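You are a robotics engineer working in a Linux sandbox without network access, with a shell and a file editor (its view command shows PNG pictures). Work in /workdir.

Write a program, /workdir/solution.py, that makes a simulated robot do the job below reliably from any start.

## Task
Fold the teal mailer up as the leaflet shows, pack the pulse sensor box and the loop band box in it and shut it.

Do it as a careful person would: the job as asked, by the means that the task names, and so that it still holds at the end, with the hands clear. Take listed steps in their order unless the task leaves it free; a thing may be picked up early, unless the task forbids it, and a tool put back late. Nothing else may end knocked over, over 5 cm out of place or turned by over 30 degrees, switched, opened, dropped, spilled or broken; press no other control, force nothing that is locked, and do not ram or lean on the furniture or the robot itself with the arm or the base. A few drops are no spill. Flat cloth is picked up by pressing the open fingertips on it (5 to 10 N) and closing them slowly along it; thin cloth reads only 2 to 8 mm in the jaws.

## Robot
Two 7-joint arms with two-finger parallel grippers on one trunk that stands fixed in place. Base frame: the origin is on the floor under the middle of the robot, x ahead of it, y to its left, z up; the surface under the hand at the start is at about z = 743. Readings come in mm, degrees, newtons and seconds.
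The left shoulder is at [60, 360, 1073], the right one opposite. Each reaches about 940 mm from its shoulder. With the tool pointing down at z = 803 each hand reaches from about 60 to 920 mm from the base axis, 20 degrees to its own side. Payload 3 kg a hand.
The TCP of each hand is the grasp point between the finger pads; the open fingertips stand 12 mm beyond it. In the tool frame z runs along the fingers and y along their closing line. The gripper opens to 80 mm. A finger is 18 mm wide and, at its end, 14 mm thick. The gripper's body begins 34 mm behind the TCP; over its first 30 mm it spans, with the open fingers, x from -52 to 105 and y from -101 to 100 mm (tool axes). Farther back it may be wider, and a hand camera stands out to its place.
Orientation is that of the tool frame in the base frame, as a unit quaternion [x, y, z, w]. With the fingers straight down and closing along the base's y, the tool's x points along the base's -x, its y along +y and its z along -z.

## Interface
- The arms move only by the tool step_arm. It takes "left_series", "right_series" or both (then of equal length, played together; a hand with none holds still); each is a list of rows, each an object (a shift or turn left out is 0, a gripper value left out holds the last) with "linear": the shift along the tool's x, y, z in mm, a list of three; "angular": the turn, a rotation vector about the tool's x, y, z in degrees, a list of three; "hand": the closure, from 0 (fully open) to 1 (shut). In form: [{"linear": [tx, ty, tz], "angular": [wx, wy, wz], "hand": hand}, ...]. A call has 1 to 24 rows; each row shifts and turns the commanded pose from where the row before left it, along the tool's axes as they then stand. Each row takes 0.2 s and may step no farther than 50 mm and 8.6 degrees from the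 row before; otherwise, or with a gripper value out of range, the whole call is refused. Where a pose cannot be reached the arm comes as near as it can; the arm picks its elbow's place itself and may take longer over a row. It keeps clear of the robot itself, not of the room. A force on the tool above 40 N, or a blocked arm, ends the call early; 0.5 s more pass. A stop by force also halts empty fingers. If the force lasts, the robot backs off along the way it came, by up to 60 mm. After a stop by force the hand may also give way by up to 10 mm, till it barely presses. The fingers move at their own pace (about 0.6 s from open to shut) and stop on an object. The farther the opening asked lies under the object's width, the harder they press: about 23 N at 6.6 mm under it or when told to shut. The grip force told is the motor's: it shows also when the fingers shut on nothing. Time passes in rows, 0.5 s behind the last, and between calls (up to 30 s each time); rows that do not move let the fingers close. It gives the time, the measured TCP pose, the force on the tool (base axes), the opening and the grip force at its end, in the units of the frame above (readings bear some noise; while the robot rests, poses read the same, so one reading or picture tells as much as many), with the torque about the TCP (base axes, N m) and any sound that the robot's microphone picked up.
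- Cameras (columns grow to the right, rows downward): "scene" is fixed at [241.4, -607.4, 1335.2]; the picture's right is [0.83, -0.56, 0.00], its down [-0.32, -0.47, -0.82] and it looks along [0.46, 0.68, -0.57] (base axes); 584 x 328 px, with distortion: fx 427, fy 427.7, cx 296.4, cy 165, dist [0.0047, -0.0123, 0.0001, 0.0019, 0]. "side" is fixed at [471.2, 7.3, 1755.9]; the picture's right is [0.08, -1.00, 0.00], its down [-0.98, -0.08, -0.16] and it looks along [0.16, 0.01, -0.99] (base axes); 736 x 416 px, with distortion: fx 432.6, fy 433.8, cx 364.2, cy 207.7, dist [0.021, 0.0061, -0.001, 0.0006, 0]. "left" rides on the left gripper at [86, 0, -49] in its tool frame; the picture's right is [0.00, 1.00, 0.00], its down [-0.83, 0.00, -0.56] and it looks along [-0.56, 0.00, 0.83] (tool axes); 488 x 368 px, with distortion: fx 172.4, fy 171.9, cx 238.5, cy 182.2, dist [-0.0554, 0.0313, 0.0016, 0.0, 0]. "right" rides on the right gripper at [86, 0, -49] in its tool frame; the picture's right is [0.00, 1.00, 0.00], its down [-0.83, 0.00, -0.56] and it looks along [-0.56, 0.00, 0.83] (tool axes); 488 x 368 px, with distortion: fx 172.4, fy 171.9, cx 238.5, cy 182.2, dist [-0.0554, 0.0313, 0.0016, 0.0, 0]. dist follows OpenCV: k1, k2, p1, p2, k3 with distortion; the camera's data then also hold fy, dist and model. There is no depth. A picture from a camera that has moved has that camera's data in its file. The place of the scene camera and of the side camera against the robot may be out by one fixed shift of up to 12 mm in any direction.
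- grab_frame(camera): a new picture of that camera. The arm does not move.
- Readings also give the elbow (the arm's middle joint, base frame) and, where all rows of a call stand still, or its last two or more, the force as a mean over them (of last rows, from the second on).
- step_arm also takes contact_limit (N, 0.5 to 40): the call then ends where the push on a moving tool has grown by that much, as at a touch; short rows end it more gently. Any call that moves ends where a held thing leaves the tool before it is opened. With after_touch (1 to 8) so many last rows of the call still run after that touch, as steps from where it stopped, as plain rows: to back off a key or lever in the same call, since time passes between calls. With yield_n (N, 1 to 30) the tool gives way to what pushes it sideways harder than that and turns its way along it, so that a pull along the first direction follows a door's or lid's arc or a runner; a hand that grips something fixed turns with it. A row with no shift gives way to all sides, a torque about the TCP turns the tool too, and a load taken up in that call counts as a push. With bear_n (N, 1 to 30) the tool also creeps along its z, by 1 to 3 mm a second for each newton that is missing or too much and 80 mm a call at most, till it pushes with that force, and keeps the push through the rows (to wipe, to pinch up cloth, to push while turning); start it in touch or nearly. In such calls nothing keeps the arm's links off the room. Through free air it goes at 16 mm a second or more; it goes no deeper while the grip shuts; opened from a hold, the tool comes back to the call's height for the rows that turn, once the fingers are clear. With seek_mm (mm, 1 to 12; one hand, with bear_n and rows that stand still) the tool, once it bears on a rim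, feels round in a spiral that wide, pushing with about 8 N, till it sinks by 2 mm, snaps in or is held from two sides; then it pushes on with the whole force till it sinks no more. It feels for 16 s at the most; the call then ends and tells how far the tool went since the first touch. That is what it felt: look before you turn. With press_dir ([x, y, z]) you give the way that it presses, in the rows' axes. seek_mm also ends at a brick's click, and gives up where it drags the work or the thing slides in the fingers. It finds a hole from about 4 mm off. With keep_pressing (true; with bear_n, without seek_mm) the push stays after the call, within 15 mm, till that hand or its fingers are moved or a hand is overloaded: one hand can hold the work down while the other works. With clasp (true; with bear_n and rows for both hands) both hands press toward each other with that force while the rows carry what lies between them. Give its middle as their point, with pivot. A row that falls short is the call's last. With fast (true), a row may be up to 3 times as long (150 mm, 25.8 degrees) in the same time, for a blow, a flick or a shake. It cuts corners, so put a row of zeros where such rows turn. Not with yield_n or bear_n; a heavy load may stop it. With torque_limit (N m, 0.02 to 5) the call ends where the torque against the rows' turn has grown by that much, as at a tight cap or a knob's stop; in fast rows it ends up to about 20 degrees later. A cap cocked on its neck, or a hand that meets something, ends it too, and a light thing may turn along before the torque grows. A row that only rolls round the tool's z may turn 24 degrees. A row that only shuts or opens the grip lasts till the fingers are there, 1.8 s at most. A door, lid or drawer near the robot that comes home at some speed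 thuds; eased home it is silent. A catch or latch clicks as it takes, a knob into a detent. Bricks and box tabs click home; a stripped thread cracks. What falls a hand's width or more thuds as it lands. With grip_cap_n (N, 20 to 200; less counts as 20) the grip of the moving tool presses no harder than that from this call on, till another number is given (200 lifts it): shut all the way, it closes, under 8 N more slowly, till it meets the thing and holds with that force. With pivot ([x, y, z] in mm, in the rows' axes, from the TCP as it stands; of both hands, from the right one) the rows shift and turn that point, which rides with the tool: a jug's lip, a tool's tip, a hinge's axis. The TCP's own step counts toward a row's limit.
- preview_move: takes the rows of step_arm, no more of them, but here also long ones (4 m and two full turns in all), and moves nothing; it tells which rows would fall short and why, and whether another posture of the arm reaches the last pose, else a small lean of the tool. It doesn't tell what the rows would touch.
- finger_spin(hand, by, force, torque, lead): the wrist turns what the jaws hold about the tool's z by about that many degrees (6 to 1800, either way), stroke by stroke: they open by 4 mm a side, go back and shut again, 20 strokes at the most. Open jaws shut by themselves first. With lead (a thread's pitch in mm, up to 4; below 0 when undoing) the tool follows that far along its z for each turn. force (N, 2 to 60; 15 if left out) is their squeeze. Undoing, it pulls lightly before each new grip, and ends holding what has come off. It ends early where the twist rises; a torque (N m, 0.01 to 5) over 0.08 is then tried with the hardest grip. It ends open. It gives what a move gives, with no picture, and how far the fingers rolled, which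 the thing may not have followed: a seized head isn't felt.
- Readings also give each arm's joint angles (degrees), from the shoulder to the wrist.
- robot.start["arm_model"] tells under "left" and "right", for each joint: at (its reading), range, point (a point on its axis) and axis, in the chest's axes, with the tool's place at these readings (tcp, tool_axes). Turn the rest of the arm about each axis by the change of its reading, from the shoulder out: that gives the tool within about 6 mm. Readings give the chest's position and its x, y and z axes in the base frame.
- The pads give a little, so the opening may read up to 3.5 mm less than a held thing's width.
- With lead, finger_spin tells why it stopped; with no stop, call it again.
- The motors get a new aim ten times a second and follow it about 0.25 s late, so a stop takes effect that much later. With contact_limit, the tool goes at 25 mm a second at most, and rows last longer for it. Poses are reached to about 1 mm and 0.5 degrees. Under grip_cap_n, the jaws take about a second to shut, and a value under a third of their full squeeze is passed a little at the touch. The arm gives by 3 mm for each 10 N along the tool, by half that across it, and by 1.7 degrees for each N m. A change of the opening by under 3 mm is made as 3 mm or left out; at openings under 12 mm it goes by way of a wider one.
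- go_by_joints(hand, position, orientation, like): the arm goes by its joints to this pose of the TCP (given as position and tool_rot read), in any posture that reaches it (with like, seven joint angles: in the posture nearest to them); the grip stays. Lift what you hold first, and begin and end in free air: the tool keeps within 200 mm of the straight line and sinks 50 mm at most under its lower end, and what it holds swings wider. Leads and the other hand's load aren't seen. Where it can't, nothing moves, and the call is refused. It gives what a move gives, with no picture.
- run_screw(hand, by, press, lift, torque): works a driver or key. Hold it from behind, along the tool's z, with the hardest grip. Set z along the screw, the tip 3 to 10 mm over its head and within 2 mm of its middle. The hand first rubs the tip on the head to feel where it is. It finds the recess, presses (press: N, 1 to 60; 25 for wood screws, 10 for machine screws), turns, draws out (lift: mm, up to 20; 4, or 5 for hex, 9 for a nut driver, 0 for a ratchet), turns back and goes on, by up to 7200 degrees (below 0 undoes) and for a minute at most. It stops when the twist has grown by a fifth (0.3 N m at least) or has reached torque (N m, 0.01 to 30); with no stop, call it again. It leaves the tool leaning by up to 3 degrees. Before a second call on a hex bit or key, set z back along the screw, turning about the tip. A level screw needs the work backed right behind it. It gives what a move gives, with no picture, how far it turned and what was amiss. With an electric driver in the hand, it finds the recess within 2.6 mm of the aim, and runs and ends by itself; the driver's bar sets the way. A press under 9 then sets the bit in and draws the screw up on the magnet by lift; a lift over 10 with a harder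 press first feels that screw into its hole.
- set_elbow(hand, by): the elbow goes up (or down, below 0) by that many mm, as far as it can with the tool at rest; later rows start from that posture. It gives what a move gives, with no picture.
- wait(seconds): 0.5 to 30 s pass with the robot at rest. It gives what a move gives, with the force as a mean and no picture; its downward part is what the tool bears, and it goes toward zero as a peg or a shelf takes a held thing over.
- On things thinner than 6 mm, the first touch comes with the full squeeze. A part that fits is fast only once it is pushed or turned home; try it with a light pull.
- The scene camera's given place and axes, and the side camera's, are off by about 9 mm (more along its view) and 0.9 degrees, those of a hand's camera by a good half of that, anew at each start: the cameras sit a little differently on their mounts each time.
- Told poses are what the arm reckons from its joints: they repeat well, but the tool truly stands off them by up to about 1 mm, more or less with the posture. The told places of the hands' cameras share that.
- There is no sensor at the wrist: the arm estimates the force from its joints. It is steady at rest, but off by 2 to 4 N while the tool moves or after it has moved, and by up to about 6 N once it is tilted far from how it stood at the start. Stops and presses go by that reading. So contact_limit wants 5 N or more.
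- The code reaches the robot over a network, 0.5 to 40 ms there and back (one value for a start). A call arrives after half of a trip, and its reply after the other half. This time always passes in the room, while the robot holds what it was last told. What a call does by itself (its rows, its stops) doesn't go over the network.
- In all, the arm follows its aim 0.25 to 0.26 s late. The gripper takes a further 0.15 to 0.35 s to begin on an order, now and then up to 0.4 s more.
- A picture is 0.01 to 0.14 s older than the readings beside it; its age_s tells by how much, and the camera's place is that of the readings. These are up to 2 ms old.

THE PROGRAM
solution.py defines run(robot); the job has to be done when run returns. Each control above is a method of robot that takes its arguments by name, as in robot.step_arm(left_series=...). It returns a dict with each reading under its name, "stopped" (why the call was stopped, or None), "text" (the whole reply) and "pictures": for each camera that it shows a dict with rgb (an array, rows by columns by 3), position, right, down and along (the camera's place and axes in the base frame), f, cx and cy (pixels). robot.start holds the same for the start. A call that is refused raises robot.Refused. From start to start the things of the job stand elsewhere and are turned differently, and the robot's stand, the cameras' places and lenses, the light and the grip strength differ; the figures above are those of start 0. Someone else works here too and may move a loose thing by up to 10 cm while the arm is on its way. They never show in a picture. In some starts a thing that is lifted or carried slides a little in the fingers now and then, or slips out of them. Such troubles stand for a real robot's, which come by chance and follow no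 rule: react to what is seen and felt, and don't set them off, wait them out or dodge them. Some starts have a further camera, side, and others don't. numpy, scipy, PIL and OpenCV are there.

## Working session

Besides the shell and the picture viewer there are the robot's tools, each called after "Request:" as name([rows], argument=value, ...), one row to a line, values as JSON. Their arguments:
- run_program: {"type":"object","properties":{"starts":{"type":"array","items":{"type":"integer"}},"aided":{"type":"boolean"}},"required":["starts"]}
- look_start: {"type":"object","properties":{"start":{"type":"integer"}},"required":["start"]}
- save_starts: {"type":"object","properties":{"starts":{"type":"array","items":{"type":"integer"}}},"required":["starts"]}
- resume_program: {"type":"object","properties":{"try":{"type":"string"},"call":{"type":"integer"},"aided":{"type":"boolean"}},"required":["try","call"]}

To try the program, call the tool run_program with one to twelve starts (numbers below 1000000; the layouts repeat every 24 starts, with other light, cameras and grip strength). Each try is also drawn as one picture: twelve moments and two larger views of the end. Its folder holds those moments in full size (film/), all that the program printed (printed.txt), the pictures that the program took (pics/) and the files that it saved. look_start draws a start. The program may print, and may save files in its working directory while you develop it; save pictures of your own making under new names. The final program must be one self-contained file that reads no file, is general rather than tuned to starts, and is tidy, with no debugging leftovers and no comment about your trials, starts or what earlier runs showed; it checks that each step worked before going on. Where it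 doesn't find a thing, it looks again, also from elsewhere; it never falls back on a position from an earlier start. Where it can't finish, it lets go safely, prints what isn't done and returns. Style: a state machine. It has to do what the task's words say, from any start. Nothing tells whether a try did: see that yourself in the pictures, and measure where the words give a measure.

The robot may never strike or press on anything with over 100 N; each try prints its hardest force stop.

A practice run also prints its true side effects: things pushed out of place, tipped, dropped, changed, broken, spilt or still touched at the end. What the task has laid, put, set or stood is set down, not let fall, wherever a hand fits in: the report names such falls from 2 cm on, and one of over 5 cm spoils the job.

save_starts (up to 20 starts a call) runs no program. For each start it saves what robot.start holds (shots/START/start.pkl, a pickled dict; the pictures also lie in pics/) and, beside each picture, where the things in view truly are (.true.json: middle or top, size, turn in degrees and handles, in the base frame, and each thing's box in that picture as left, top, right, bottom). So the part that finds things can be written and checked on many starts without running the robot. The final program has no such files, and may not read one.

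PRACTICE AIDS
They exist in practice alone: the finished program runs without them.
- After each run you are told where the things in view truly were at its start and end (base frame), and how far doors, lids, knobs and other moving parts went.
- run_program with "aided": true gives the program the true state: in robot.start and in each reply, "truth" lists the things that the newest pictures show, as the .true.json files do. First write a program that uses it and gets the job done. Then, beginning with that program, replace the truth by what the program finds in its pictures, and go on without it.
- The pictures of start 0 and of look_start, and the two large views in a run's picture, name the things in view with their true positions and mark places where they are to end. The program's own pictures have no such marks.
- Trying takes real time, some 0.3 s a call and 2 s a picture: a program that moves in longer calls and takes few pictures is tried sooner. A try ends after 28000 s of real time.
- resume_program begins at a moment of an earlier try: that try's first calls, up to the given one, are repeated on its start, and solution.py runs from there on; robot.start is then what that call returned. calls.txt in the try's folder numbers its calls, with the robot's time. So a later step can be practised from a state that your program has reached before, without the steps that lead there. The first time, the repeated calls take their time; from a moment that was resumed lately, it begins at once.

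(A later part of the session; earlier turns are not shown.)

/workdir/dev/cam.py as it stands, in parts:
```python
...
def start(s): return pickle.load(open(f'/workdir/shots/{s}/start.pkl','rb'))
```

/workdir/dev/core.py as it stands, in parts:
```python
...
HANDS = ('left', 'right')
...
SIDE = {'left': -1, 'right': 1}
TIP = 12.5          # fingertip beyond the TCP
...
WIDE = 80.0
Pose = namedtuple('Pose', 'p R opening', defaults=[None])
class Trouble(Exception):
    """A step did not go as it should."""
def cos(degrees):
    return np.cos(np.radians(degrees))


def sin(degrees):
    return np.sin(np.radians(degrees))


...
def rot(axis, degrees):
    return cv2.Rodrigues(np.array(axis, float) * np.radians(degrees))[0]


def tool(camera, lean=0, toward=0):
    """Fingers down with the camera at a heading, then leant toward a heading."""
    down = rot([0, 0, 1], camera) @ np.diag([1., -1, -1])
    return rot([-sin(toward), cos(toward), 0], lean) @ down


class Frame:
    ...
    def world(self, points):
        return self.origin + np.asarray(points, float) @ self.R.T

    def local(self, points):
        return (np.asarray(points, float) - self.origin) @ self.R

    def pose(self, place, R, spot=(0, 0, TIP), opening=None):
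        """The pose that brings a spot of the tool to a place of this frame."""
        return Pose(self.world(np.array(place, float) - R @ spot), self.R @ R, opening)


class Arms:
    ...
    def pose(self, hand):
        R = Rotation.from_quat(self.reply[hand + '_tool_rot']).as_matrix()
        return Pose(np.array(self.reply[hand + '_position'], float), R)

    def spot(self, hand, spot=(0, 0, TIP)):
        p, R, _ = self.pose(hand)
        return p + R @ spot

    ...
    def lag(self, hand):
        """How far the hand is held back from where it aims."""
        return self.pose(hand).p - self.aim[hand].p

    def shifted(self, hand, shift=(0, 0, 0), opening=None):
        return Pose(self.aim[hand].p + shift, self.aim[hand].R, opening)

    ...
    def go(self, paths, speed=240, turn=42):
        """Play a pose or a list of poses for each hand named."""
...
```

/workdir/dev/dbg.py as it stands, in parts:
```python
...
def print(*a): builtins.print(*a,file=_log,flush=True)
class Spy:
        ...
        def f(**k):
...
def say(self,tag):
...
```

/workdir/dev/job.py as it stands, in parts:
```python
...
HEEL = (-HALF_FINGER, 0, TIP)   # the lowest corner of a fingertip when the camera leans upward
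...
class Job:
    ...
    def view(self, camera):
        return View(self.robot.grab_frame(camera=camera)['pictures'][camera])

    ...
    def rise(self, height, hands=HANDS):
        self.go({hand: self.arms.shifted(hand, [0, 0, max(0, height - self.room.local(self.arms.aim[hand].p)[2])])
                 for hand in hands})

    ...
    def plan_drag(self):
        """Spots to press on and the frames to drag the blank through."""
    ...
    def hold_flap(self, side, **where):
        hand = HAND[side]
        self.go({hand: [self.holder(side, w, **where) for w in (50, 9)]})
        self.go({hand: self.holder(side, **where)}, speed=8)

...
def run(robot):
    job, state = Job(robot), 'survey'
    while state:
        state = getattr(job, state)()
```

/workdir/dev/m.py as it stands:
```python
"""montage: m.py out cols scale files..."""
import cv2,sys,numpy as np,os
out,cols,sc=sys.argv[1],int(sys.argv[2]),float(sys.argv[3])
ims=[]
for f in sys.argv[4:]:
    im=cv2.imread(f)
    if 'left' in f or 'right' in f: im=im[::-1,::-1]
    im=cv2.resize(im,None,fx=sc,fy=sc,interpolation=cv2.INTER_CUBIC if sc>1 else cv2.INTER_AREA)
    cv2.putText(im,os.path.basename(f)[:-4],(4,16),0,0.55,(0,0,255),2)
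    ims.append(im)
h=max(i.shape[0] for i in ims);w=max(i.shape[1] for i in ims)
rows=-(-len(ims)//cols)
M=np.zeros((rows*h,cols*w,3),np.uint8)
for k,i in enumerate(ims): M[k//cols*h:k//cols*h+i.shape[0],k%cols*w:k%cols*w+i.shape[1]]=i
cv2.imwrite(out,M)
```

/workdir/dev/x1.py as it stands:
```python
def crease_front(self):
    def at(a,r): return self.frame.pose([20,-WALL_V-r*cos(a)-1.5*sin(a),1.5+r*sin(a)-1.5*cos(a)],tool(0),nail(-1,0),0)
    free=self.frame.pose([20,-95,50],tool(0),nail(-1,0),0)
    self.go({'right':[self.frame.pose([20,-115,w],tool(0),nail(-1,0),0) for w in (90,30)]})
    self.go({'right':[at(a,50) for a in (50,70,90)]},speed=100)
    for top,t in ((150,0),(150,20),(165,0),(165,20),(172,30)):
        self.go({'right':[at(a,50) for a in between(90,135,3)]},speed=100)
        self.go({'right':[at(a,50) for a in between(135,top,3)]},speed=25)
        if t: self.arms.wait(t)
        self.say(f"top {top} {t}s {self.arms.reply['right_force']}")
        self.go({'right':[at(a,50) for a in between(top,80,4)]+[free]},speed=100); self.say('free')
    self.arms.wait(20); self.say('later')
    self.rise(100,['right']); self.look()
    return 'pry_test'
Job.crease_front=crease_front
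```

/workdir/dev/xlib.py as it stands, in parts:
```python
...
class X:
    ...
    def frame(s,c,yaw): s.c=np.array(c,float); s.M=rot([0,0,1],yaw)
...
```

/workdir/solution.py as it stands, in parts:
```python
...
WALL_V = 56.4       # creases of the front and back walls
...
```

```bash
cd /workdir; ls runs/028_start4/pics/*.png runs/028_start0/film | tr '\n' ' '; python3 dev/m.py view/a.png 3 0.9 runs/028_start4/pics/00[2-6]*.png runs/028_start0/film/11* runs/028_start4/film/04*
```

```text
runs/028_start4/pics/000_left.png runs/028_start4/pics/000_right.png runs/028_start4/pics/000_scene.png runs/028_start4/pics/000_side.png runs/028_start4/pics/002_left.png runs/028_start4/pics/003_right.png runs/028_start4/pics/005_left.png runs/028_start4/pics/006_right.png runs/028_start4/pics/007_scene.png  runs/028_start0/film: 00_0s.png 01_6s.png 02_6s.png 03_6s.png 04_12s.png 05_18s.png 06_18s.png 07_24s.png 08_30s.png 09_35s.png 10_35s.png 11_39s.png 
```

View /workdir/view/a.png

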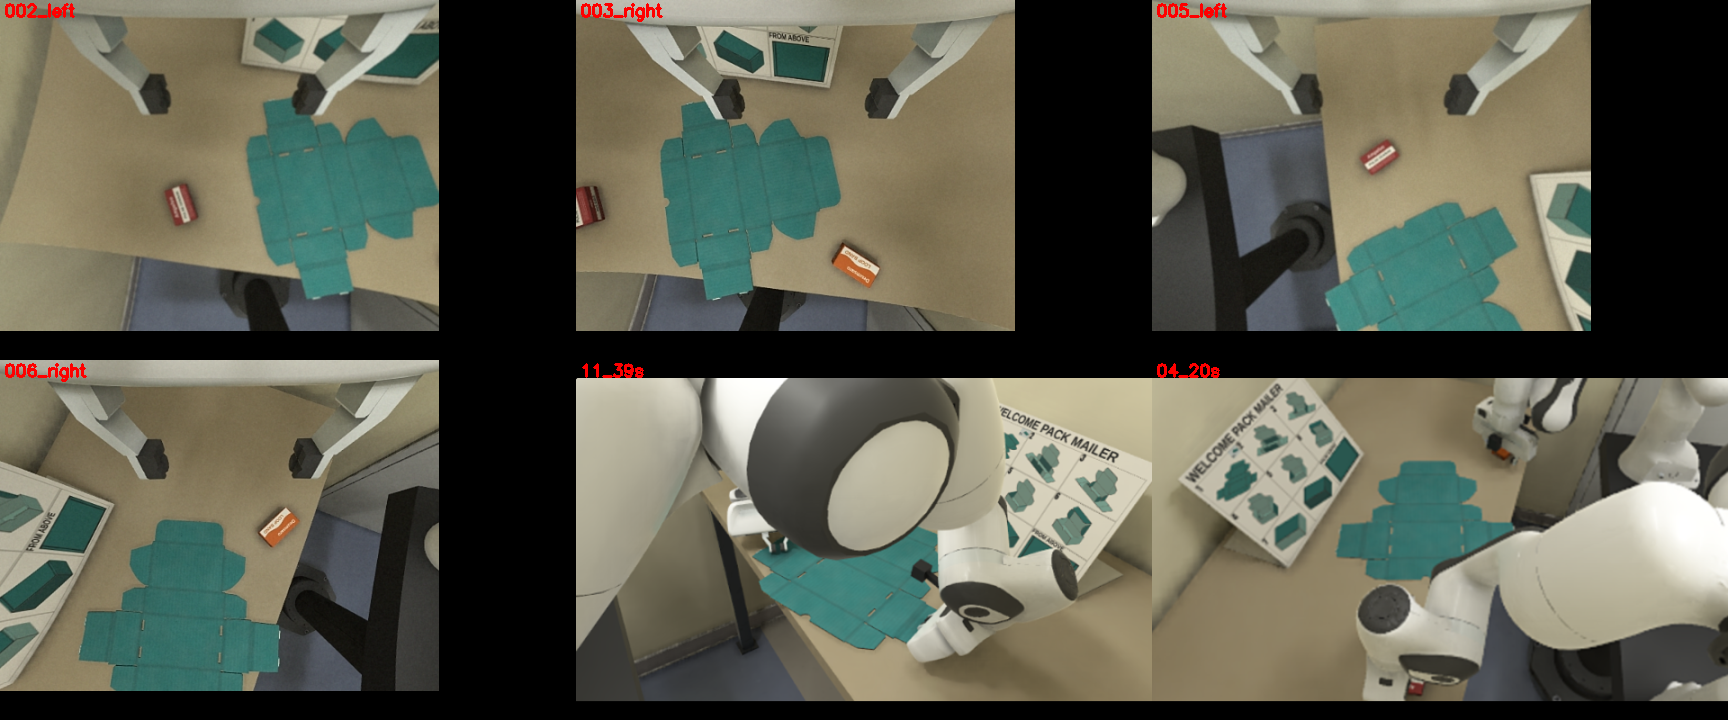

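```bash
cd /workdir; cat > dev/x2.py <<'E'
def arrange(self):
    spots, route = self.plan_drag()
    def poses(d, w):
        return {hand: self.room.pose([*(self.frame.world(spot)[:2]+[0,d]), w], tool(SIDE[hand] * 108, 40, -SIDE[hand] * 72), HEEL, 10) for hand, spot in zip(HANDS, spots)}
    print(self.edge,spots,[f.origin.round() for f in route])
    self.go(poses(0, 50)); self.go(poses(0, 9), speed=100); self.go(poses(0, -2), speed=8)
    F=lambda: f"{self.arms.reply['left_force']} {self.arms.reply['right_force']}"
    for d,sp in ((-20,70),(-40,70),(-50,70),(-60,70),(-80,70),(0,70),(-80,70),(0,40),(-80,40),(0,120),(-80,120)):
        try: self.go(poses(d,-2),speed=sp)
        except Trouble: self.say('stop '+F()); self.go({h:self.arms.shifted(h,[0,0,-5]) for h in HANDS},speed=8); self.go(poses(d,-2),speed=30)
        self.say(f'{d} {sp} '+F())
Job.arrange=arrange
E
dev/mk x2.py 028_start0 arrange
```

```text
resume 028_start0 call 25
```

Request:
resume_program(try="028_start0", call=25, aided=true)

```text
start 0: the program ran to its end; ended at 57 s after 16 calls; force stops 1, the hardest at 40 N; side effects: member box right inner is still touched; member box left inner is still touched; picture: runs/029_start0/film.png
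truly, at the start (base frame, mm): teal mailer middle [568.0, 10.0, 745.0], turned -70.0 degrees; pulse sensor box middle [747.0, 370.0, 752.0], turned -172.0 degrees; teal mailer inside top [572.0, 12.0, 746.0], turned -70.0 degrees; loop band box middle [621.0, -292.0, 752.0], turned -76.0 degrees; teal mailer right front ear middle [527.0, -131.0, 745.0], turned to -0.0 degrees (shut 90.0, open 0.0); teal mailer right outer wall middle [611.0, -111.0, 745.0], turned to -0.0 degrees (shut 90.0, open 0.0); teal mailer right wall top middle [622.0, -143.0, 745.0], turned to 0.0 degrees (shut 90.0, open 0.0); teal mailer left inner wall middle [502.0, 195.0, 745.0], turned to 0.0 degrees (shut 90.0, open 0.0); teal mailer right inner wall middle [633.0, -174.0, 745.0], turned to 0.0 degrees (shut 90.0, open 0.0); teal mailer front wall middle [486.0, -18.0, 745.0], turned to 0.0 degrees (shut 90.0, open 0.0); teal mailer left wall top middle [514.0, 164.0, 745.0], turned to 0.0 degrees (shut 90.0, open 0.0); teal mailer left outer wall middle [525.0, 132.0, 745.0], turned to -0.0 degrees (shut 90.0, open 0.0); teal mailer left front ear middle [447.0, 95.0, 745.0], turned to -0.0 degrees (shut 90.0, open 0.0); teal mailer right back ear middle [689.0, -74.0, 745.0], turned to 0.0 degrees (shut 90.0, open 0.0); teal mailer left back ear middle [609.0, 152.0, 745.0], turned to 0.0 degrees (shut 90.0, open 0.0); teal mailer back wall middle [650.0, 40.0, 745.0], turned to -0.0 degrees (shut 90.0, open 0.0)
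truly, at the end (base frame, mm): teal mailer middle [571.0, -62.0, 745.0], turned -71.0 degrees; pulse sensor box middle [554.0, 421.0, 752.0], turned 180.0 degrees; teal mailer inside top [575.0, -61.0, 747.0], turned -71.0 degrees; loop band box middle [539.0, -467.0, 752.0], turned 0.0 degrees; teal mailer right inner wall middle [635.0, -248.0, 745.0], turned to 0.1 degrees (shut 90.0, open 0.0); teal mailer left inner wall middle [507.0, 123.0, 745.0], turned to 0.1 degrees (shut 90.0, open 0.0); teal mailer left wall top middle [518.0, 92.0, 745.0], turned to -0.1 degrees (shut 90.0, open 0.0); teal mailer right wall top middle [624.0, -216.0, 745.0], turned to -0.1 degrees (shut 90.0, open 0.0); teal mailer left outer wall middle [529.0, 60.0, 745.0], turned to -0.0 degrees (shut 90.0, open 0.0); teal mailer right outer wall middle [613.0, -184.0, 745.0], turned to -0.0 degrees (shut 90.0, open 0.0); teal mailer left front ear middle [451.0, 23.0, 745.0], turned to 0.0 degrees (shut 90.0, open 0.0); teal mailer left back ear middle [613.0, 79.0, 745.0], turned to 0.0 degrees (shut 90.0, open 0.0); teal mailer right front ear middle [529.0, -204.0, 745.0], turned to 0.0 degrees (shut 90.0, open 0.0); teal mailer right back ear middle [691.0, -148.0, 745.0], turned to 0.0 degrees (shut 90.0, open 0.0); teal mailer left lid wing middle [699.0, 98.0, 745.0], turned to 0.0 degrees (shut 90.0, open 0.0); teal mailer right lid wing middle [771.0, -109.0, 745.0], turned to 0.0 degrees (shut 90.0, open 0.0)
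truly, parts that move: teal mailer right front ear turns from 90 (shut) to 0 (open) degrees: -0 at the start, -0 to -0 on the way, 0 at the end; teal mailer right outer wall turns from 90 (shut) to 0 (open) degrees: -0 at the start, -0 to -0 on the way, -0 at the end; teal mailer right wall top turns from 90 (shut) to 0 (open) degrees: 0 at the start, -0.1 to 0 on the way, -0.1 at the end; teal mailer left inner wall turns from 90 (shut) to 0 (open) degrees: 0 at the start, 0 to 0.1 on the way, 0.1 at the end; teal mailer right inner wall turns from 90 (shut) to 0 (open) degrees: 0 at the start, 0 to 0.1 on the way, 0.1 at the end; teal mailer front wall turns from 90 (shut) to 0 (open) degrees: 0 at the start, 0 to 0 on the way, 0 at the end; teal mailer left wall top turns from 90 (shut) to 0 (open) degrees: 0 at the start, -0.1 to 0 on the way, -0.1 at the end; teal mailer left outer wall turns from 90 (shut) to 0 (open) degrees: -0 at the start, -0 to -0 on the way, -0 at the end
```

```bash
cd /workdir; dev/log
```

```text
# 029_start0
25 == arrange t=31 at [568.  10.] -70 | 
(438, np.float64(0.015000000000000152)) [array([-193.,    0.,    0.]), array([193.,   0.,   0.])] [array([560., -86., 743.]), array([558., -81., 743.]), array([557., -75., 743.]), array([557., -70., 743.]), array([522., -70., 743.])]
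29 -20 70 [0.2, 5.8, 11.4] [1.0, 4.0, 13.2] llag -2.5,2.8,5.3 rlag -0.8,1.3,5.1 | moved 15,-3,0 y0 t0 | 
30 -40 70 [-1.6, 7.3, 13.0] [-0.5, 4.0, 12.8] llag -1.9,2.6,5.4 rlag -0.4,0.6,5.2 | moved 33,-10,0 y0 t0 | 
31 -50 70 [0.7, 8.2, 13.4] [-0.7, 2.1, 13.5] llag -2.3,2.6,5.3 rlag -0.7,0.8,5.1 | moved 41,-13,0 y0 t0 | 
32 -60 70 [-1.3, 10.0, 13.8] [-0.8, 2.5, 13.4] llag -1.9,2.2,5.5 rlag -0.4,0.9,5.1 | moved 50,-16,0 y0 t0 | 
33 -80 70 [-4.0, 6.9, 11.1] [-0.5, 0.8, 11.3] llag -2.2,1.9,5.4 rlag -0.2,1.0,5.0 | moved 67,-22,0 y0 t0 | 
34 0 70 [0.0, -4.9, 12.2] [-0.2, -7.6, 12.7] llag 2.6,-0.0,5.5 rlag 4.6,-0.2,5.1 | moved 5,-1,0 y-1 t0 | 
35 -80 70 [-2.5, 6.6, 11.7] [-1.9, 3.0, 12.3] llag -2.2,2.1,5.4 rlag -0.5,1.2,5.0 | moved 68,-23,0 y0 t0 | 
36 0 40 [-1.0, -5.5, 12.7] [-1.7, -6.1, 12.8] llag 3.0,-1.2,5.4 rlag 5.2,0.5,5.1 | moved 5,0,0 y0 t0 | 
37 -80 40 [-1.3, 7.3, 11.7] [0.2, 3.7, 11.5] llag -2.1,2.0,5.4 rlag -1.3,0.6,5.0 | moved 69,-23,0 y0 t0 | 
38 0 120 [-0.2, -5.2, 15.9] [-2.0, -7.6, 14.4] llag 2.5,-0.4,5.5 rlag 4.7,0.2,5.0 | moved 7,-1,0 y-1 t0 | 
  ! 39 stops so far: 1, the hardest at 40 N | stopped in row 2 (left hand): the force on the tool passed its limit at 40 N (the readings are from after the stop); the commanded pose is now the measured one
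39 stop [-0.5, 1.8, -0.8] [-1.0, 0.9, 7.3] | moved 9,-1,0 y-1 t0 | 
  ! 40 stops so far: 1, the hardest at 40 N
  ! 41 stops so far: 1, the hardest at 40 N
41 -80 120 [-3.2, 10.2, 19.6] [-2.3, 4.3, 16.4] llag -4.1,4.9,5.3 rlag -2.3,1.9,5.1 | moved 69,-22,0 y-1 t0 | 
```

```bash
cd /workdir
cat > dev/rep <<'E'
#!/usr/bin/env python3
"""rep FILE < blocks: 'old\n=====\nnew' replaces text; a block that is only a def replaces (or appends to class Job) that def; blocks are split by #####"""
import sys,re
f='/workdir/dev/'+sys.argv[1]; s=open(f).read()
for b in sys.stdin.read().rstrip('\n').split('\n#####\n'):
    if '\n=====' in b:
        o,n=b.split('\n====='); n=n[1:]
        if s.count(o)!=1: print('FAILED',s.count(o),o[:70]); continue
        s=s.replace(o,n)
    else:
        ind=re.match(' *',b)[0]
        for d in re.split(r'\n+(?=%sdef )'%ind,b):
            name=re.match(r' *def (\w+)',d)[1]
            m=re.search(r'^%sdef %s\(.*\n((%s .*|)\n)*'%(ind,name,ind),s,re.M)
            if m: s=s[:m.start()]+d.rstrip()+m[0][len(m[0].rstrip()):]+s[m.end():]
            elif ind: s=s.replace('\n\n\ndef run(','\n\n'+d.rstrip()+'\n\n\ndef run(')
            else: s+=d.rstrip()+'\n\n\n'
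open(f,'w').write(s)
E
chmod +x dev/rep
dev/rep core.py <<'E'
from collections import namedtuple
=====
import re
from collections import namedtuple
#####
        self.aim = {hand: self.pose(hand) for hand in HANDS}

    def pose
=====
        self.aim = {hand: self.pose(hand) for hand in HANDS}

    def pose
#####
    def rows(self, paths, speed, turn):
        """The poses of the hands for each row along the paths."""
        rows, now = [], dict(self.aim)
        for k in range(max(map(len, paths.values()))):
            goals = {hand: path[min(k, len(path) - 1)] for hand, path in paths.items()}
            steps = {hand: step(now[hand], goal) for hand, goal in goals.items()}
            seconds = max(max(np.linalg.norm(shift) / speed, np.linalg.norm(twist) / turn)
                          for shift, twist in steps.values())
            for part in between(0, 1, max(1, int(np.ceil(seconds / 0.2 - 1e-6)))):
                rows.append({hand: Pose(now[hand].p + now[hand].R @ shift * part,
                                        now[hand].R @ rot(twist, part), goals[hand].opening)
                             for hand, (shift, twist) in steps.items()})
            now.update(goals)
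        return rows

    def go(self, paths, speed=240, turn=42):
        """Play a pose or a list of poses for each hand named."""
        rows = self.rows({hand: [path] if isinstance(path, Pose) else path
                          for hand, path in paths.items()}, speed, turn)
        while rows:
            series = {hand: [] for hand in rows[0]}
            for row in rows[:24]:
                for hand, pose in row.items():
                    shift, twist = step(self.aim[hand], pose)
                    series[hand].append({'linear': shift.tolist(), 'angular': twist.tolist()})
                    if pose.opening is not None:
                        series[hand][-1]['hand'] = float(np.clip(1 - pose.opening / WIDE, 0, 1))
                self.aim.update(row)
            self.reply = self.robot.step_arm(**{hand + '_series': series[hand] for hand in series})
            fault = self.reply['stopped'] or ('out of reach' in self.reply['text'] and 'out of reach')
            if not fault:
                rows = rows[24:]
                continue
            wanted, self.aim = self.aim, {hand: self.pose(hand) for hand in HANDS}
            # Card that slides out from between the fingers ends the call, but is no reason to stop.
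            slid = re.search(r'row (\d+).*left the tool', fault)
            if not slid:
                raise Trouble(f'a move ended early: {fault}')
            rows = [{**wanted, **row} for row in rows[min(int(slid[1]), len(rows)) - 1:]]
            rows[:1] = self.rows({hand: [pose] for hand, pose in rows[0].items()}, 15, turn)
#####
class Frame:
=====
def between(first, last, count):
    return np.linspace(first, last, count + 1)[1:]


def step(start, end):
    """The shift and the turn from one pose to another, in the axes of the first."""
    return (end.p - start.p) @ start.R, Rotation.from_matrix(start.R.T @ end.R).as_rotvec(degrees=True)


class Frame:
E
dev/rep job.py <<'E'
def between(first, last, count):
    return np.linspace(first, last, count + 1)[1:]


class Job
=====
class Job
#####
        self.go(poses([self.frame], -2), speed=8)
        self.say('pressed')
        self.go(poses(route, -2), speed=70)
=====
        self.go(poses([self.frame], 0), speed=8)
        self.go(poses(route, 0), speed=40)
#####
        def fork(angle, opening, r=50):
            return self.frame.pose([40, -WALL_V - r * cos(angle), 1.5 + r * sin(angle)],
                                   tool(0, min(60, 90 - angle), -90), (0, 0, 0), opening)
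=====
        def fork(angle, opening, r=49):
            return self.frame.pose([20, -WALL_V - r * cos(angle), 1.5 + r * sin(angle)],
                                   tool(0, min(60, 70 - angle), -90), (0, 0, 0), opening)
#####
[fork(10, 20), fork(24, 12), fork(30, 9)]}
=====
[fork(5, 22), fork(10, 13), fork(20, 13)]}
#####
[fork(a, 9) for a in between(30, 100, 7)]}
=====
[fork(a, 13) for a in between(20, 105, 8)]}
#####
between(100, 70, 3)] + [fork(70, 24, 100)]
=====
between(105, 55, 4)] + [fork(60, 24, 100)]
E
dev/mk x1.py
```

```text
(no output)
```

Request:
run_program(starts=[0,6], aided=true)

```text
start 0: the program ran to its end; ended at 189 s after 67 calls; force stops 0; side effects: member box left side is still touched; picture: runs/030_start0/film.png
truly, at the start (base frame, mm): teal mailer middle [568.0, 10.0, 745.0], turned -70.0 degrees; pulse sensor box middle [747.0, 370.0, 752.0], turned -172.0 degrees; teal mailer inside top [572.0, 12.0, 746.0], turned -70.0 degrees; loop band box middle [621.0, -292.0, 752.0], turned -76.0 degrees; teal mailer right front ear middle [527.0, -131.0, 745.0], turned to -0.0 degrees (shut 90.0, open 0.0); teal mailer right outer wall middle [611.0, -111.0, 745.0], turned to -0.0 degrees (shut 90.0, open 0.0); teal mailer right wall top middle [622.0, -143.0, 745.0], turned to 0.0 degrees (shut 90.0, open 0.0); teal mailer left inner wall middle [502.0, 195.0, 745.0], turned to 0.0 degrees (shut 90.0, open 0.0); teal mailer right inner wall middle [633.0, -174.0, 745.0], turned to 0.0 degrees (shut 90.0, open 0.0); teal mailer front wall middle [486.0, -18.0, 745.0], turned to 0.0 degrees (shut 90.0, open 0.0); teal mailer left wall top middle [514.0, 164.0, 745.0], turned to 0.0 degrees (shut 90.0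, open 0.0); teal mailer left outer wall middle [525.0, 132.0, 745.0], turned to -0.0 degrees (shut 90.0, open 0.0); teal mailer left front ear middle [447.0, 95.0, 745.0], turned to -0.0 degrees (shut 90.0, open 0.0); teal mailer right back ear middle [689.0, -74.0, 745.0], turned to 0.0 degrees (shut 90.0, open 0.0); teal mailer left back ear middle [609.0, 152.0, 745.0], turned to 0.0 degrees (shut 90.0, open 0.0); teal mailer back wall middle [650.0, 40.0, 745.0], turned to -0.0 degrees (shut 90.0, open 0.0)
truly, at the end (base frame, mm): teal mailer middle [541.0, -68.0, 745.0], turned -87.0 degrees; pulse sensor box middle [555.0, 421.0, 752.0], turned 180.0 degrees; teal mailer inside top [545.0, -68.0, 747.0], turned -87.0 degrees; loop band box middle [539.0, -467.0, 752.0], turned 0.0 degrees; teal mailer left wall top middle [533.0, 95.0, 745.0], turned to 0.8 degrees (shut 90.0, open 0.0); teal mailer left outer wall middle [535.0, 61.0, 745.0], turned to -0.0 degrees (shut 90.0, open 0.0); teal mailer left inner wall middle [531.0, 128.0, 745.0], turned to 0.0 degrees (shut 90.0, open 0.0); teal mailer left front ear middle [465.0, 42.0, 776.0], turned to -43.0 degrees (shut 90.0, open 0.0); teal mailer front wall middle [488.0, -71.0, 775.0], turned to 96.9 degrees (shut 90.0, open 0.0); teal mailer left back ear middle [621.0, 56.0, 746.0], turned to 1.3 degrees (shut 90.0, open 0.0); teal mailer right front ear middle [477.0, -184.0, 776.0], turned to -43.0 degrees (shut 90.0, open 0.0); teal mailer back wall middle [628.0, -64.0, 745.0], turned to -0.0 degrees (shut 90.0, open 0.0); teal mailer left lid wing middle [708.0, 50.0, 746.0], turned to 1.3 degrees (shut 90.0, open 0.0); teal mailer right outer wall middle [547.0, -197.0, 745.0], turned to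 0.1 degrees (shut 90.0, open 0.0); teal mailer right wall top middle [549.0, -231.0, 745.0], turned to -0.0 degrees (shut 90.0, open 0.0); teal mailer lid middle [713.0, -59.0, 745.0], turned to 0.0 degrees (shut 90.0, open 0.0)
truly, parts that move: teal mailer right front ear turns from 90 (shut) to 0 (open) degrees: -0 at the start, -75.2 to -0 on the way, -43 at the end; teal mailer right outer wall turns from 90 (shut) to 0 (open) degrees: -0 at the start, -0 to 0.1 on the way, 0.1 at the end; teal mailer right wall top turns from 90 (shut) to 0 (open) degrees: 0 at the start, 0 to 0 on the way, -0 at the end; teal mailer left inner wall turns from 90 (shut) to 0 (open) degrees: 0 at the start, 0 to 0.1 on the way, 0 at the end; teal mailer right inner wall turns from 90 (shut) to 0 (open) degrees: 0 at the start, 0 to 0 on the way, 0 at the end; teal mailer front wall turns from 90 (shut) to 0 (open) degrees: 0 at the start, 0 to 161.6 on the way, 96.9 at the end; teal mailer left wall top turns from 90 (shut) to 0 (open) degrees: 0 at the start, -0.1 to 0.8 on the way, 0.8 at the end; teal mailer left outer wall turns from 90 (shut) to 0 (open) degrees: -0 at the start, -0 to 3.5 on the way, -0 at the end

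start 6: the program ran to its end; ended at 185 s after 66 calls; force stops 0; side effects: member box left side is still touched; picture: runs/030_start6/film.png
truly, at the start (base frame, mm): teal mailer middle [609.0, -23.0, 743.0], turned -121.0 degrees; pulse sensor box middle [713.0, 236.0, 750.0], turned -155.0 degrees; teal mailer inside top [612.0, -25.0, 744.0], turned -121.0 degrees; loop band box middle [668.0, -309.0, 750.0], turned 39.0 degrees; teal mailer right inner wall middle [507.0, -191.0, 743.0], turned to 0.0 degrees (shut 90.0, open 0.0); teal mailer left front ear middle [598.0, 124.0, 743.0], turned to -0.0 degrees (shut 90.0, open 0.0); teal mailer right wall top middle [524.0, -162.0, 743.0], turned to 0.0 degrees (shut 90.0, open 0.0); teal mailer right outer wall middle [542.0, -133.0, 743.0], turned to -0.0 degrees (shut 90.0, open 0.0); teal mailer right back ear middle [619.0, -170.0, 743.0], turned to 0.0 degrees (shut 90.0, open 0.0); teal mailer front wall middle [534.0, 22.0, 743.0], turned to 0.0 degrees (shut 90.0, open 0.0); teal mailer right front ear middle [473.0, -81.0, 743.0], turned to -0.0 degrees (shut 90.0, open 0.0); teal mailer left outer wall middle [676.0, 87.0, 743.0], turned to -0.0 degrees (shut 90.0, open 0.0); teal mailer left wall top middle [693.0, 116.0, 743.0], turned to 0.0 degrees (shut 90.0, open 0.0); teal mailer right lid wing middle [700.0, -206.0, 743.0], turned to 0.0 degrees (shut 90.0, open 0.0); teal mailer left inner wall middle [710.0, 145.0, 743.0], turned to 0.0 degrees (shut 90.0, open 0.0); teal mailer back wall middle [683.0, -68.0, 743.0], turned to -0.0 degrees (shut 90.0, open 0.0)
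truly, at the end (base frame, mm): teal mailer middle [542.0, -68.0, 743.0], turned -90.0 degrees; pulse sensor box middle [565.0, 349.0, 750.0], turned 180.0 degrees; teal mailer inside top [546.0, -68.0, 745.0], turned -90.0 degrees; loop band box middle [552.0, -465.0, 750.0], turned 0.0 degrees; teal mailer left wall top middle [541.0, 95.0, 743.0], turned to 0.4 degrees (shut 90.0, open 0.0); teal mailer left outer wall middle [541.0, 61.0, 743.0], turned to -0.0 degrees (shut 90.0, open 0.0); teal mailer left inner wall middle [540.0, 129.0, 743.0], turned to 0.0 degrees (shut 90.0, open 0.0); teal mailer left front ear middle [471.0, 45.0, 774.0], turned to -42.6 degrees (shut 90.0, open 0.0); teal mailer left back ear middle [627.0, 53.0, 744.0], turned to 1.3 degrees (shut 90.0, open 0.0); teal mailer front wall middle [489.0, -68.0, 773.0], turned to 96.8 degrees (shut 90.0, open 0.0); teal mailer right front ear middle [473.0, -181.0, 774.0], turned to -42.6 degrees (shut 90.0, open 0.0); teal mailer back wall middle [629.0, -67.0, 743.0], turned to -0.0 degrees (shut 90.0, open 0.0); teal mailer left lid wing middle [714.0, 43.0, 744.0], turned to 1.4 degrees (shut 90.0, open 0.0); teal mailer right outer wall middle [543.0, -197.0, 743.0], turned to 0.0 degrees (shut 90.0, open 0.0); teal mailer right wall top middle [543.0, -230.0, 743.0], turned to -0.1 degrees (shut 90.0, open 0.0); teal mailer lid middle [714.0, -66.0, 743.0], turned to 0.0 degrees (shut 90.0, open 0.0)
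truly, parts that move: teal mailer right inner wall turns from 90 (shut) to 0 (open) degrees: 0 at the start, 0 to 0.1 on the way, 0 at the end; teal mailer left front ear turns from 90 (shut) to 0 (open) degrees: -0 at the start, -74.6 to 2.1 on the way, -42.6 at the end; teal mailer right wall top turns from 90 (shut) to 0 (open) degrees: 0 at the start, -0.1 to 0 on the way, -0.1 at the end; teal mailer right outer wall turns from 90 (shut) to 0 (open) degrees: -0 at the start, -0.1 to -0 on the way, 0 at the end; teal mailer right back ear turns from 90 (shut) to 0 (open) degrees: 0 at the start, 0 to 0 on the way, 0 at the end; teal mailer front wall turns from 90 (shut) to 0 (open) degrees: 0 at the start, 0 to 161.4 on the way, 96.8 at the end; teal mailer right front ear turns from 90 (shut) to 0 (open) degrees: -0 at the start, -74.6 to -0 on the way, -42.6 at the end; teal mailer left outer wall turns from 90 (shut) to 0 (open) degrees: -0 at the start, -0 to 3.1 on the way, -0 at the end
```

```bash
cd /workdir; dev/log
```

```text
# 030_start0
0 == survey t=0 | moved 568,10,3 y-70 t0 | 
7 == clear_space t=4 at [568.  10.] -70 | 
25 == arrange t=28 at [568.  10.] -70 rlag -0.9,-1.3,-0.3 | 
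30 dragged llag -0.8,2.1,3.6 rlag 2.7,0.4,3.3 | moved 60,-49,0 y-16 t0 | 
31 aim [523. -70. 743.] -91 llag -0.6,-1.4,-0.5 | 
31 == arrange t=42 at [542. -63.] -86 llag -0.6,-1.4,-0.5 | 
35 dragged llag -2.1,1.4,3.7 rlag 0.8,1.3,3.1 | moved 4,-13,0 y-4 t0 | 
36 aim [523. -70. 743.] -91 llag -1.0,-0.4,-0.7 rlag 0.8,-0.6,0.2 | 
36 == arrange t=48 at [529. -68.] -90 llag -1.0,-0.4,-0.7 rlag 0.8,-0.6,0.2 | 
36 == raise_front t=48 at [529. -68.] -90 llag -1.0,-0.4,-0.7 rlag 0.8,-0.6,0.2 | 
42 forked llag -0.7,-0.6,7.1 rlag 0.3,-1.6,0.8 rgrip 14.6/4N | moved 0,0,6 y0 t4 | F10 lf2 lb3 lo4 lw2
  ! 43 stopped in row 16 (right hand): the held thing left the tool; the commanded pose is now the measured one
44 turned llag -0.8,1.2,7.2 rgrip 13.6/4N | moved 0,7,0 y1 t0 | F95 lf1 lb1 lw1
45 == crease_front t=69 at [536. -68.] -89 llag -0.8,1.2,7.2 | F49 lf1 lb1 lw1
49 top 150 0s [-8.4, 0.0, 11.0] llag -0.1,1.8,7.2 rlag -0.8,-1.2,4.6 rgrip 0.0/18N | moved 0,3,-0 y1 t0 | F142 lf-14 lb1 lw1 rf-7
50 free llag 0.1,1.8,7.2 rgrip 0.0/18N | moved 0,3,-0 y1 t0 | F72 lf-1 lb1 lw1
53 top 150 20s [-3.7, 0.1, 7.8] llag 0.2,1.9,7.2 rlag -0.6,-0.4,2.8 rgrip 0.0/18N | moved 0,3,-0 y1 t0 | F144 lf-17 lb1 lw1 rf-17
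54 free llag 0.2,1.9,7.2 rgrip 0.0/18N | moved 0,3,-0 y1 t0 | F86 lf-6 lb1 lw1 rf-6
56 top 165 0s [-13.0, -4.3, 28.0] llag 0.1,2.1,7.3 rlag -0.8,-1.3,11.1 rgrip 0.0/18N | moved 0,5,-0 y2 t0 | F147 lf-21 lb1 lw1 rf-20
57 free llag 0.1,2.2,7.2 rgrip 0.0/18N | moved 0,5,-0 y2 t0 | F87 lf-7 lb1 lw1 rf-6
60 top 165 20s [-0.5, 0.8, 8.4] llag 0.2,2.2,7.2 rlag -1.2,1.3,3.8 rgrip 0.0/18N | moved 0,5,-0 y2 t0 | F158 lf-65 lb1 lw1 rf-65
61 free llag 0.2,2.2,7.2 rlag -0.3,0.3,0.8 rgrip 0.0/18N | moved 0,5,-0 y2 t0 | F95 lf-37 lb1 lw1 rf-37
64 top 172 30s [-4.0, -3.3, 14.7] llag 0.2,2.2,7.2 rlag -0.8,0.6,6.6 rgrip 0.0/18N | moved 0,5,-0 y2 t0 | F162 lf-75 lb1 lw1? rf-75
65 free llag 0.2,2.2,7.2 rlag -0.2,0.0,1.2 rgrip 0.0/18N | moved 0,5,-0 y2 t0 | F97 lf-43 lb1 lw1 rf-43
66 later llag 0.3,2.2,7.2 rlag -0.3,0.3,1.1 rgrip 0.0/18N | moved 0,5,-0 y2 t0 | F97 lf-43 lb1 lw1 rf-43
67 == pry_test t=189 at [541. -68.] -87 llag 0.4,2.2,7.2 rlag 0.2,0.3,0.8 rgrip 0.0/18N | F97 lf-43 lb1 lw1 rf-43
# 030_start6
0 == survey t=0 | moved 609,-23,1 y-121 t0 | 
7 == clear_space t=4 at [609. -23.] -121 | 
25 == arrange t=28 at [609. -23.] -121 rlag -0.9,-0.1,0.5 | 
30 dragged llag -2.6,1.5,3.5 rlag 0.1,2.5,3.5 | moved 71,-41,0 y25 t0 | 
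31 aim [533. -70. 741.] -91 | 
31 == arrange t=41 at [537. -63.] -96 | 
35 dragged llag -2.4,2.8,3.5 rlag -0.9,-0.4,3.4 | moved 5,-2,0 y4 t0 | 
36 aim [533. -70. 741.] -91 | 
36 == arrange t=47 at [533. -69.] -92 | 
36 == raise_front t=47 at [533. -69.] -92 | 
42 forked llag -0.6,0.5,7.2 rlag -0.3,-1.7,0.4 rgrip 14.0/3N | moved -0,2,5 y1 t3 | F10 lf2 lb3 lo3 lw2
43 turned llag -0.6,2.2,7.3 rlag -0.1,-1.2,2.6 rgrip 13.8/3N | moved -0,5,0 y1 t0 | F94 lf1 lb1 lw1
44 == crease_front t=66 at [538. -69.] -91 llag -0.5,2.2,7.3 rlag -0.3,-1.2,1.4 | F46 lf1 lb1 lw1
48 top 150 0s [-8.3, 1.4, 11.2] llag -0.6,2.4,7.3 rlag -0.5,-1.7,6.1 rgrip 0.0/26N | moved -1,1,-0 y1 t0 | F141 lf-13 lb1 lw1 rf-6
49 free llag -0.6,2.4,7.3 rlag 0.2,-0.1,1.3 rgrip 0.0/25N | moved -1,1,-0 y1 t0 | F71 lf-1 lb1 lw1
52 top 150 20s [-3.4, -1.2, 6.0] llag -0.7,2.5,7.3 rlag -0.4,-0.9,4.0 rgrip 0.0/25N | moved -1,1,-0 y1 t0 | F143 lf-14 lb1 lw1 rf-14
53 free llag -0.7,2.5,7.3 rlag 0.4,-0.7,1.6 rgrip 0.0/25N | moved -1,1,-0 y1 t0 | F85 lf-1 lb1 lw1
55 top 165 0s [-12.5, -2.1, 23.9] llag -1.1,2.8,7.2 rlag -0.9,-2.5,11.6 rgrip 0.0/26N | moved -1,4,-0 y1 t0 | F146 lf-18 lb1 lw1 rf-16
56 free llag -1.0,2.8,7.2 rlag -0.2,0.2,1.3 rgrip 0.0/26N | moved -1,4,-0 y1 t0 | F86 lf-6 lb1 lw1 rf-4
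59 top 165 20s [0.2, 0.7, 6.8] llag -1.1,2.8,7.2 rlag -0.7,1.2,5.6 rgrip 0.0/26N | moved -1,4,-0 y1 t0 | F157 lf-60 lb1 lw1 rf-60
60 free llag -1.1,2.8,7.2 rlag -0.0,0.4,1.7 rgrip 0.0/26N | moved -1,4,-0 y1 t0 | F94 lf-33 lb1 lw1 rf-33
63 top 172 30s [-2.7, -0.8, 11.1] llag -1.1,2.8,7.2 rlag -0.9,0.7,7.2 rgrip 0.0/25N | moved -1,4,-0 y1 t0 | F161 lf-75 lb1 lw1 rf-75
64 free llag -1.1,2.8,7.2 rlag -0.1,0.1,2.2 rgrip 0.0/26N | moved -1,4,-0 y1 t0 | F97 lf-43 lb1 lw1 rf-43
65 later llag -1.1,2.8,7.2 rlag -0.0,-0.1,1.5 rgrip 0.0/26N | moved -1,4,-0 y1 t0 | F97 lf-43 lb1 lw1 rf-43
66 == pry_test t=185 at [542. -68.] -90 llag -1.1,2.8,7.2 rlag 0.3,-0.1,1.5 rgrip 0.0/26N | F97 lf-43 lb1 lw1 rf-43
```

```bash
cd /workdir
cat > dev/x2.py <<'E'
def pry_test(self):
    self.rise(90); self.look(); self.hold_flap(-1,u=50,v=53)
    for lean,sq,tilt,sp in ((0,1.5,3,5),(0,3,3,5),(0,5,3,5),(28,1.5,3,5),(28,3,3,5),(28,5,3,5),(-45,1.5,3,5),(-45,3,3,5),(-45,5,3,5),(0,3,3,30),(28,3,3,30),(12,3,3,5),(0,3,6,5),(28,3,6,5)):
        R=rot([0,1,0],tilt)@tool(-90,lean,-90); spot=(8.5*np.sign(lean),-40,TIP)
        P=lambda u,w:self.frame.pose([u,0,w],R,spot,80)
        self.go({'right':[P(210,90 if sq==1.5 else 9),P(210,7)]},speed=100); self.go({'right':P(210,1.5)},speed=8)
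        z=self.frame.local(self.arms.spot('right',spot))[2]-3; self.view('right'); self.look()
        self.go({'right':[P(210,7),P(231,7),P(231,3)]},speed=40); self.go({'right':P(230,z-.6)},speed=5)
        z2=self.frame.local(self.arms.spot('right',spot))[2]
        self.go({'right':P(225-sq,z-.6)},speed=8); lag=(self.arms.lag('right')@self.frame.R)[0]
        out=[]
        for a in (1,3,7):
            self.go({'right':P(98.2+(126.8-sq)*cos(a),z+126.8*sin(a))},speed=sp); out.append(self.robot.T['right inner wall']['centre'][2]-745)
        print(lean,sq,tilt,sp,f'z {z:.1f} {z2:.1f} lag {lag:.1f}',out,round((self.arms.lag('right')@self.frame.R)[0],1))
        self.go({'right':P(232,16)},speed=40)
Job.pry_test=pry_test
E
dev/mk x2.py 030_start0 pry_test
```

```text
resume 030_start0 call 67
```

Request:
resume_program(try="030_start0", call=67, aided=true)

```text
start 0: the program ran to its end; ended at 377 s after 143 calls; force stops 0; side effects: member box is still touched; member box back is still touched; picture: runs/031_start0/film.png
truly, at the start (base frame, mm): teal mailer middle [568.0, 10.0, 745.0], turned -70.0 degrees; pulse sensor box middle [747.0, 370.0, 752.0], turned -172.0 degrees; teal mailer inside top [572.0, 12.0, 746.0], turned -70.0 degrees; loop band box middle [621.0, -292.0, 752.0], turned -76.0 degrees; teal mailer right front ear middle [527.0, -131.0, 745.0], turned to -0.0 degrees (shut 90.0, open 0.0); teal mailer right outer wall middle [611.0, -111.0, 745.0], turned to -0.0 degrees (shut 90.0, open 0.0); teal mailer right wall top middle [622.0, -143.0, 745.0], turned to 0.0 degrees (shut 90.0, open 0.0); teal mailer left inner wall middle [502.0, 195.0, 745.0], turned to 0.0 degrees (shut 90.0, open 0.0); teal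 mailer right inner wall middle [633.0, -174.0, 745.0], turned to 0.0 degrees (shut 90.0, open 0.0); teal mailer front wall middle [486.0, -18.0, 745.0], turned to 0.0 degrees (shut 90.0, open 0.0); teal mailer left wall top middle [514.0, 164.0, 745.0], turned to 0.0 degrees (shut 90.0, open 0.0); teal mailer left outer wall middle [525.0, 132.0, 745.0], turned to -0.0 degrees (shut 90.0, open 0.0); teal mailer left front ear middle [447.0, 95.0, 745.0], turned to -0.0 degrees (shut 90.0, open 0.0); teal mailer right back ear middle [689.0, -74.0, 745.0], turned to 0.0 degrees (shut 90.0, open 0.0); teal mailer left back ear middle [609.0, 152.0, 745.0], turned to 0.0 degrees (shut 90.0, open 0.0); teal mailer back wall middle [650.0, 40.0, 745.0], turned to -0.0 degrees (shut 90.0, open 0.0)
truly, at the end (base frame, mm): teal mailer middle [541.0, -67.0, 745.0], turned -87.0 degrees; pulse sensor box middle [555.0, 421.0, 752.0], turned 180.0 degrees; teal mailer inside top [545.0, -67.0, 746.0], turned -87.0 degrees; loop band box middle [539.0, -467.0, 752.0], turned 0.0 degrees; teal mailer right inner wall middle [550.0, -263.0, 745.0], turned to -0.0 degrees (shut 90.0, open 0.0); teal mailer right wall top middle [549.0, -230.0, 745.0], turned to -0.0 degrees (shut 90.0, open 0.0); teal mailer back wall middle [628.0, -63.0, 745.0], turned to -0.0 degrees (shut 90.0, open 0.0); teal mailer right outer wall middle [547.0, -196.0, 745.0], turned to 0.0 degrees (shut 90.0, open 0.0); teal mailer left back ear middle [620.0, 57.0, 746.0], turned to 1.2 degrees (shut 90.0, open 0.0); teal mailer left outer wall middle [534.0, 62.0, 745.0], turned to 0.0 degrees (shut 90.0, open 0.0); teal mailer right front ear middle [475.0, -184.0, 775.0], turned to -43.0 degrees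 (shut 90.0, open 0.0); teal mailer right back ear middle [632.0, -183.0, 745.0], turned to 0.1 degrees (shut 90.0, open 0.0); teal mailer front wall middle [486.0, -70.0, 775.0], turned to 93.6 degrees (shut 90.0, open 0.0); teal mailer left wall top middle [533.0, 96.0, 745.0], turned to 0.8 degrees (shut 90.0, open 0.0); teal mailer lid middle [713.0, -59.0, 745.0], turned to 0.0 degrees (shut 90.0, open 0.0); teal mailer left lid wing middle [708.0, 51.0, 746.0], turned to 1.2 degrees (shut 90.0, open 0.0)
truly, parts that move: teal mailer right front ear turns from 90 (shut) to 0 (open) degrees: -0 at the start, -75.2 to -0 on the way, -43 at the end; teal mailer right outer wall turns from 90 (shut) to 0 (open) degrees: -0 at the start, -0 to 4.6 on the way, 0 at the end; teal mailer right wall top turns from 90 (shut) to 0 (open) degrees: 0 at the start, 0 to 4.9 on the way, -0 at the end; teal mailer left inner wall turns from 90 (shut) to 0 (open) degrees: 0 at the start, 0 to 0.1 on the way, 0 at the end; teal mailer right inner wall turns from 90 (shut) to 0 (open) degrees: 0 at the start, 0 to 4.6 on the way, -0 at the end; teal mailer front wall turns from 90 (shut) to 0 (open) degrees: 0 at the start, 0 to 161.6 on the way, 93.6 at the end; teal mailer left wall top turns from 90 (shut) to 0 (open) degrees: 0 at the start, -0.1 to 0.8 on the way, 0.8 at the end; teal mailer left outer wall turns from 90 (shut) to 0 (open) degrees: -0 at the start, -0 to 3.5 on the way, 0 at the end
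```

```bash
cd /workdir; dev/log
```

```text
# 031_start0
67 == pry_test t=189 at [541. -68.] -87 llag 0.0,2.2,7.2 rlag 0.0,0.1,0.9 rgrip 0.0/18N | F97 lf-43 lb1 lw1 rf-43
0 1.5 3 5 z 0.3 0.9 lag -0.0 [1.0, 1.0, 1.0] -0.4
0 3 3 5 z 0.6 1.1 lag 1.4 [2.0, 5.0, 11.0] 1.2
0 5 3 5 z 0.4 1.0 lag 3.3 [1.0, 4.0, 10.0] 2.5
28 1.5 3 5 z 0.6 1.1 lag 1.3 [1.0, 1.0, 1.0] 1.6
28 3 3 5 z 0.7 1.2 lag 1.8 [2.0, 5.0, 11.0] 1.8
28 5 3 5 z 0.8 1.6 lag 3.6 [1.0, 4.0, 11.0] 2.9
-45 1.5 3 5 z 0.9 1.9 lag 1.9 [0.0, 0.0, 0.0] 2.3
-45 3 3 5 z 1.2 2.7 lag 2.4 [0.0, 0.0, 0.0] 1.6
-45 5 3 5 z 1.1 3.1 lag 4.2 [1.0, 1.0, 1.0] 1.5
0 3 3 30 z 0.8 2.9 lag 2.4 [0.0, 0.0, 0.0] 1.9
28 3 3 30 z 0.7 2.9 lag 2.7 [0.0, 0.0, 0.0] 2.6
12 3 3 5 z 0.8 2.4 lag 2.8 [0.0, 0.0, 0.0] 2.6
0 3 6 5 z 1.5 4.2 lag 2.7 [0.0, 0.0, 0.0] 2.9
28 3 6 5 z 2.0 4.6 lag 2.2 [0.0, 0.0, 0.0] 2.8
```

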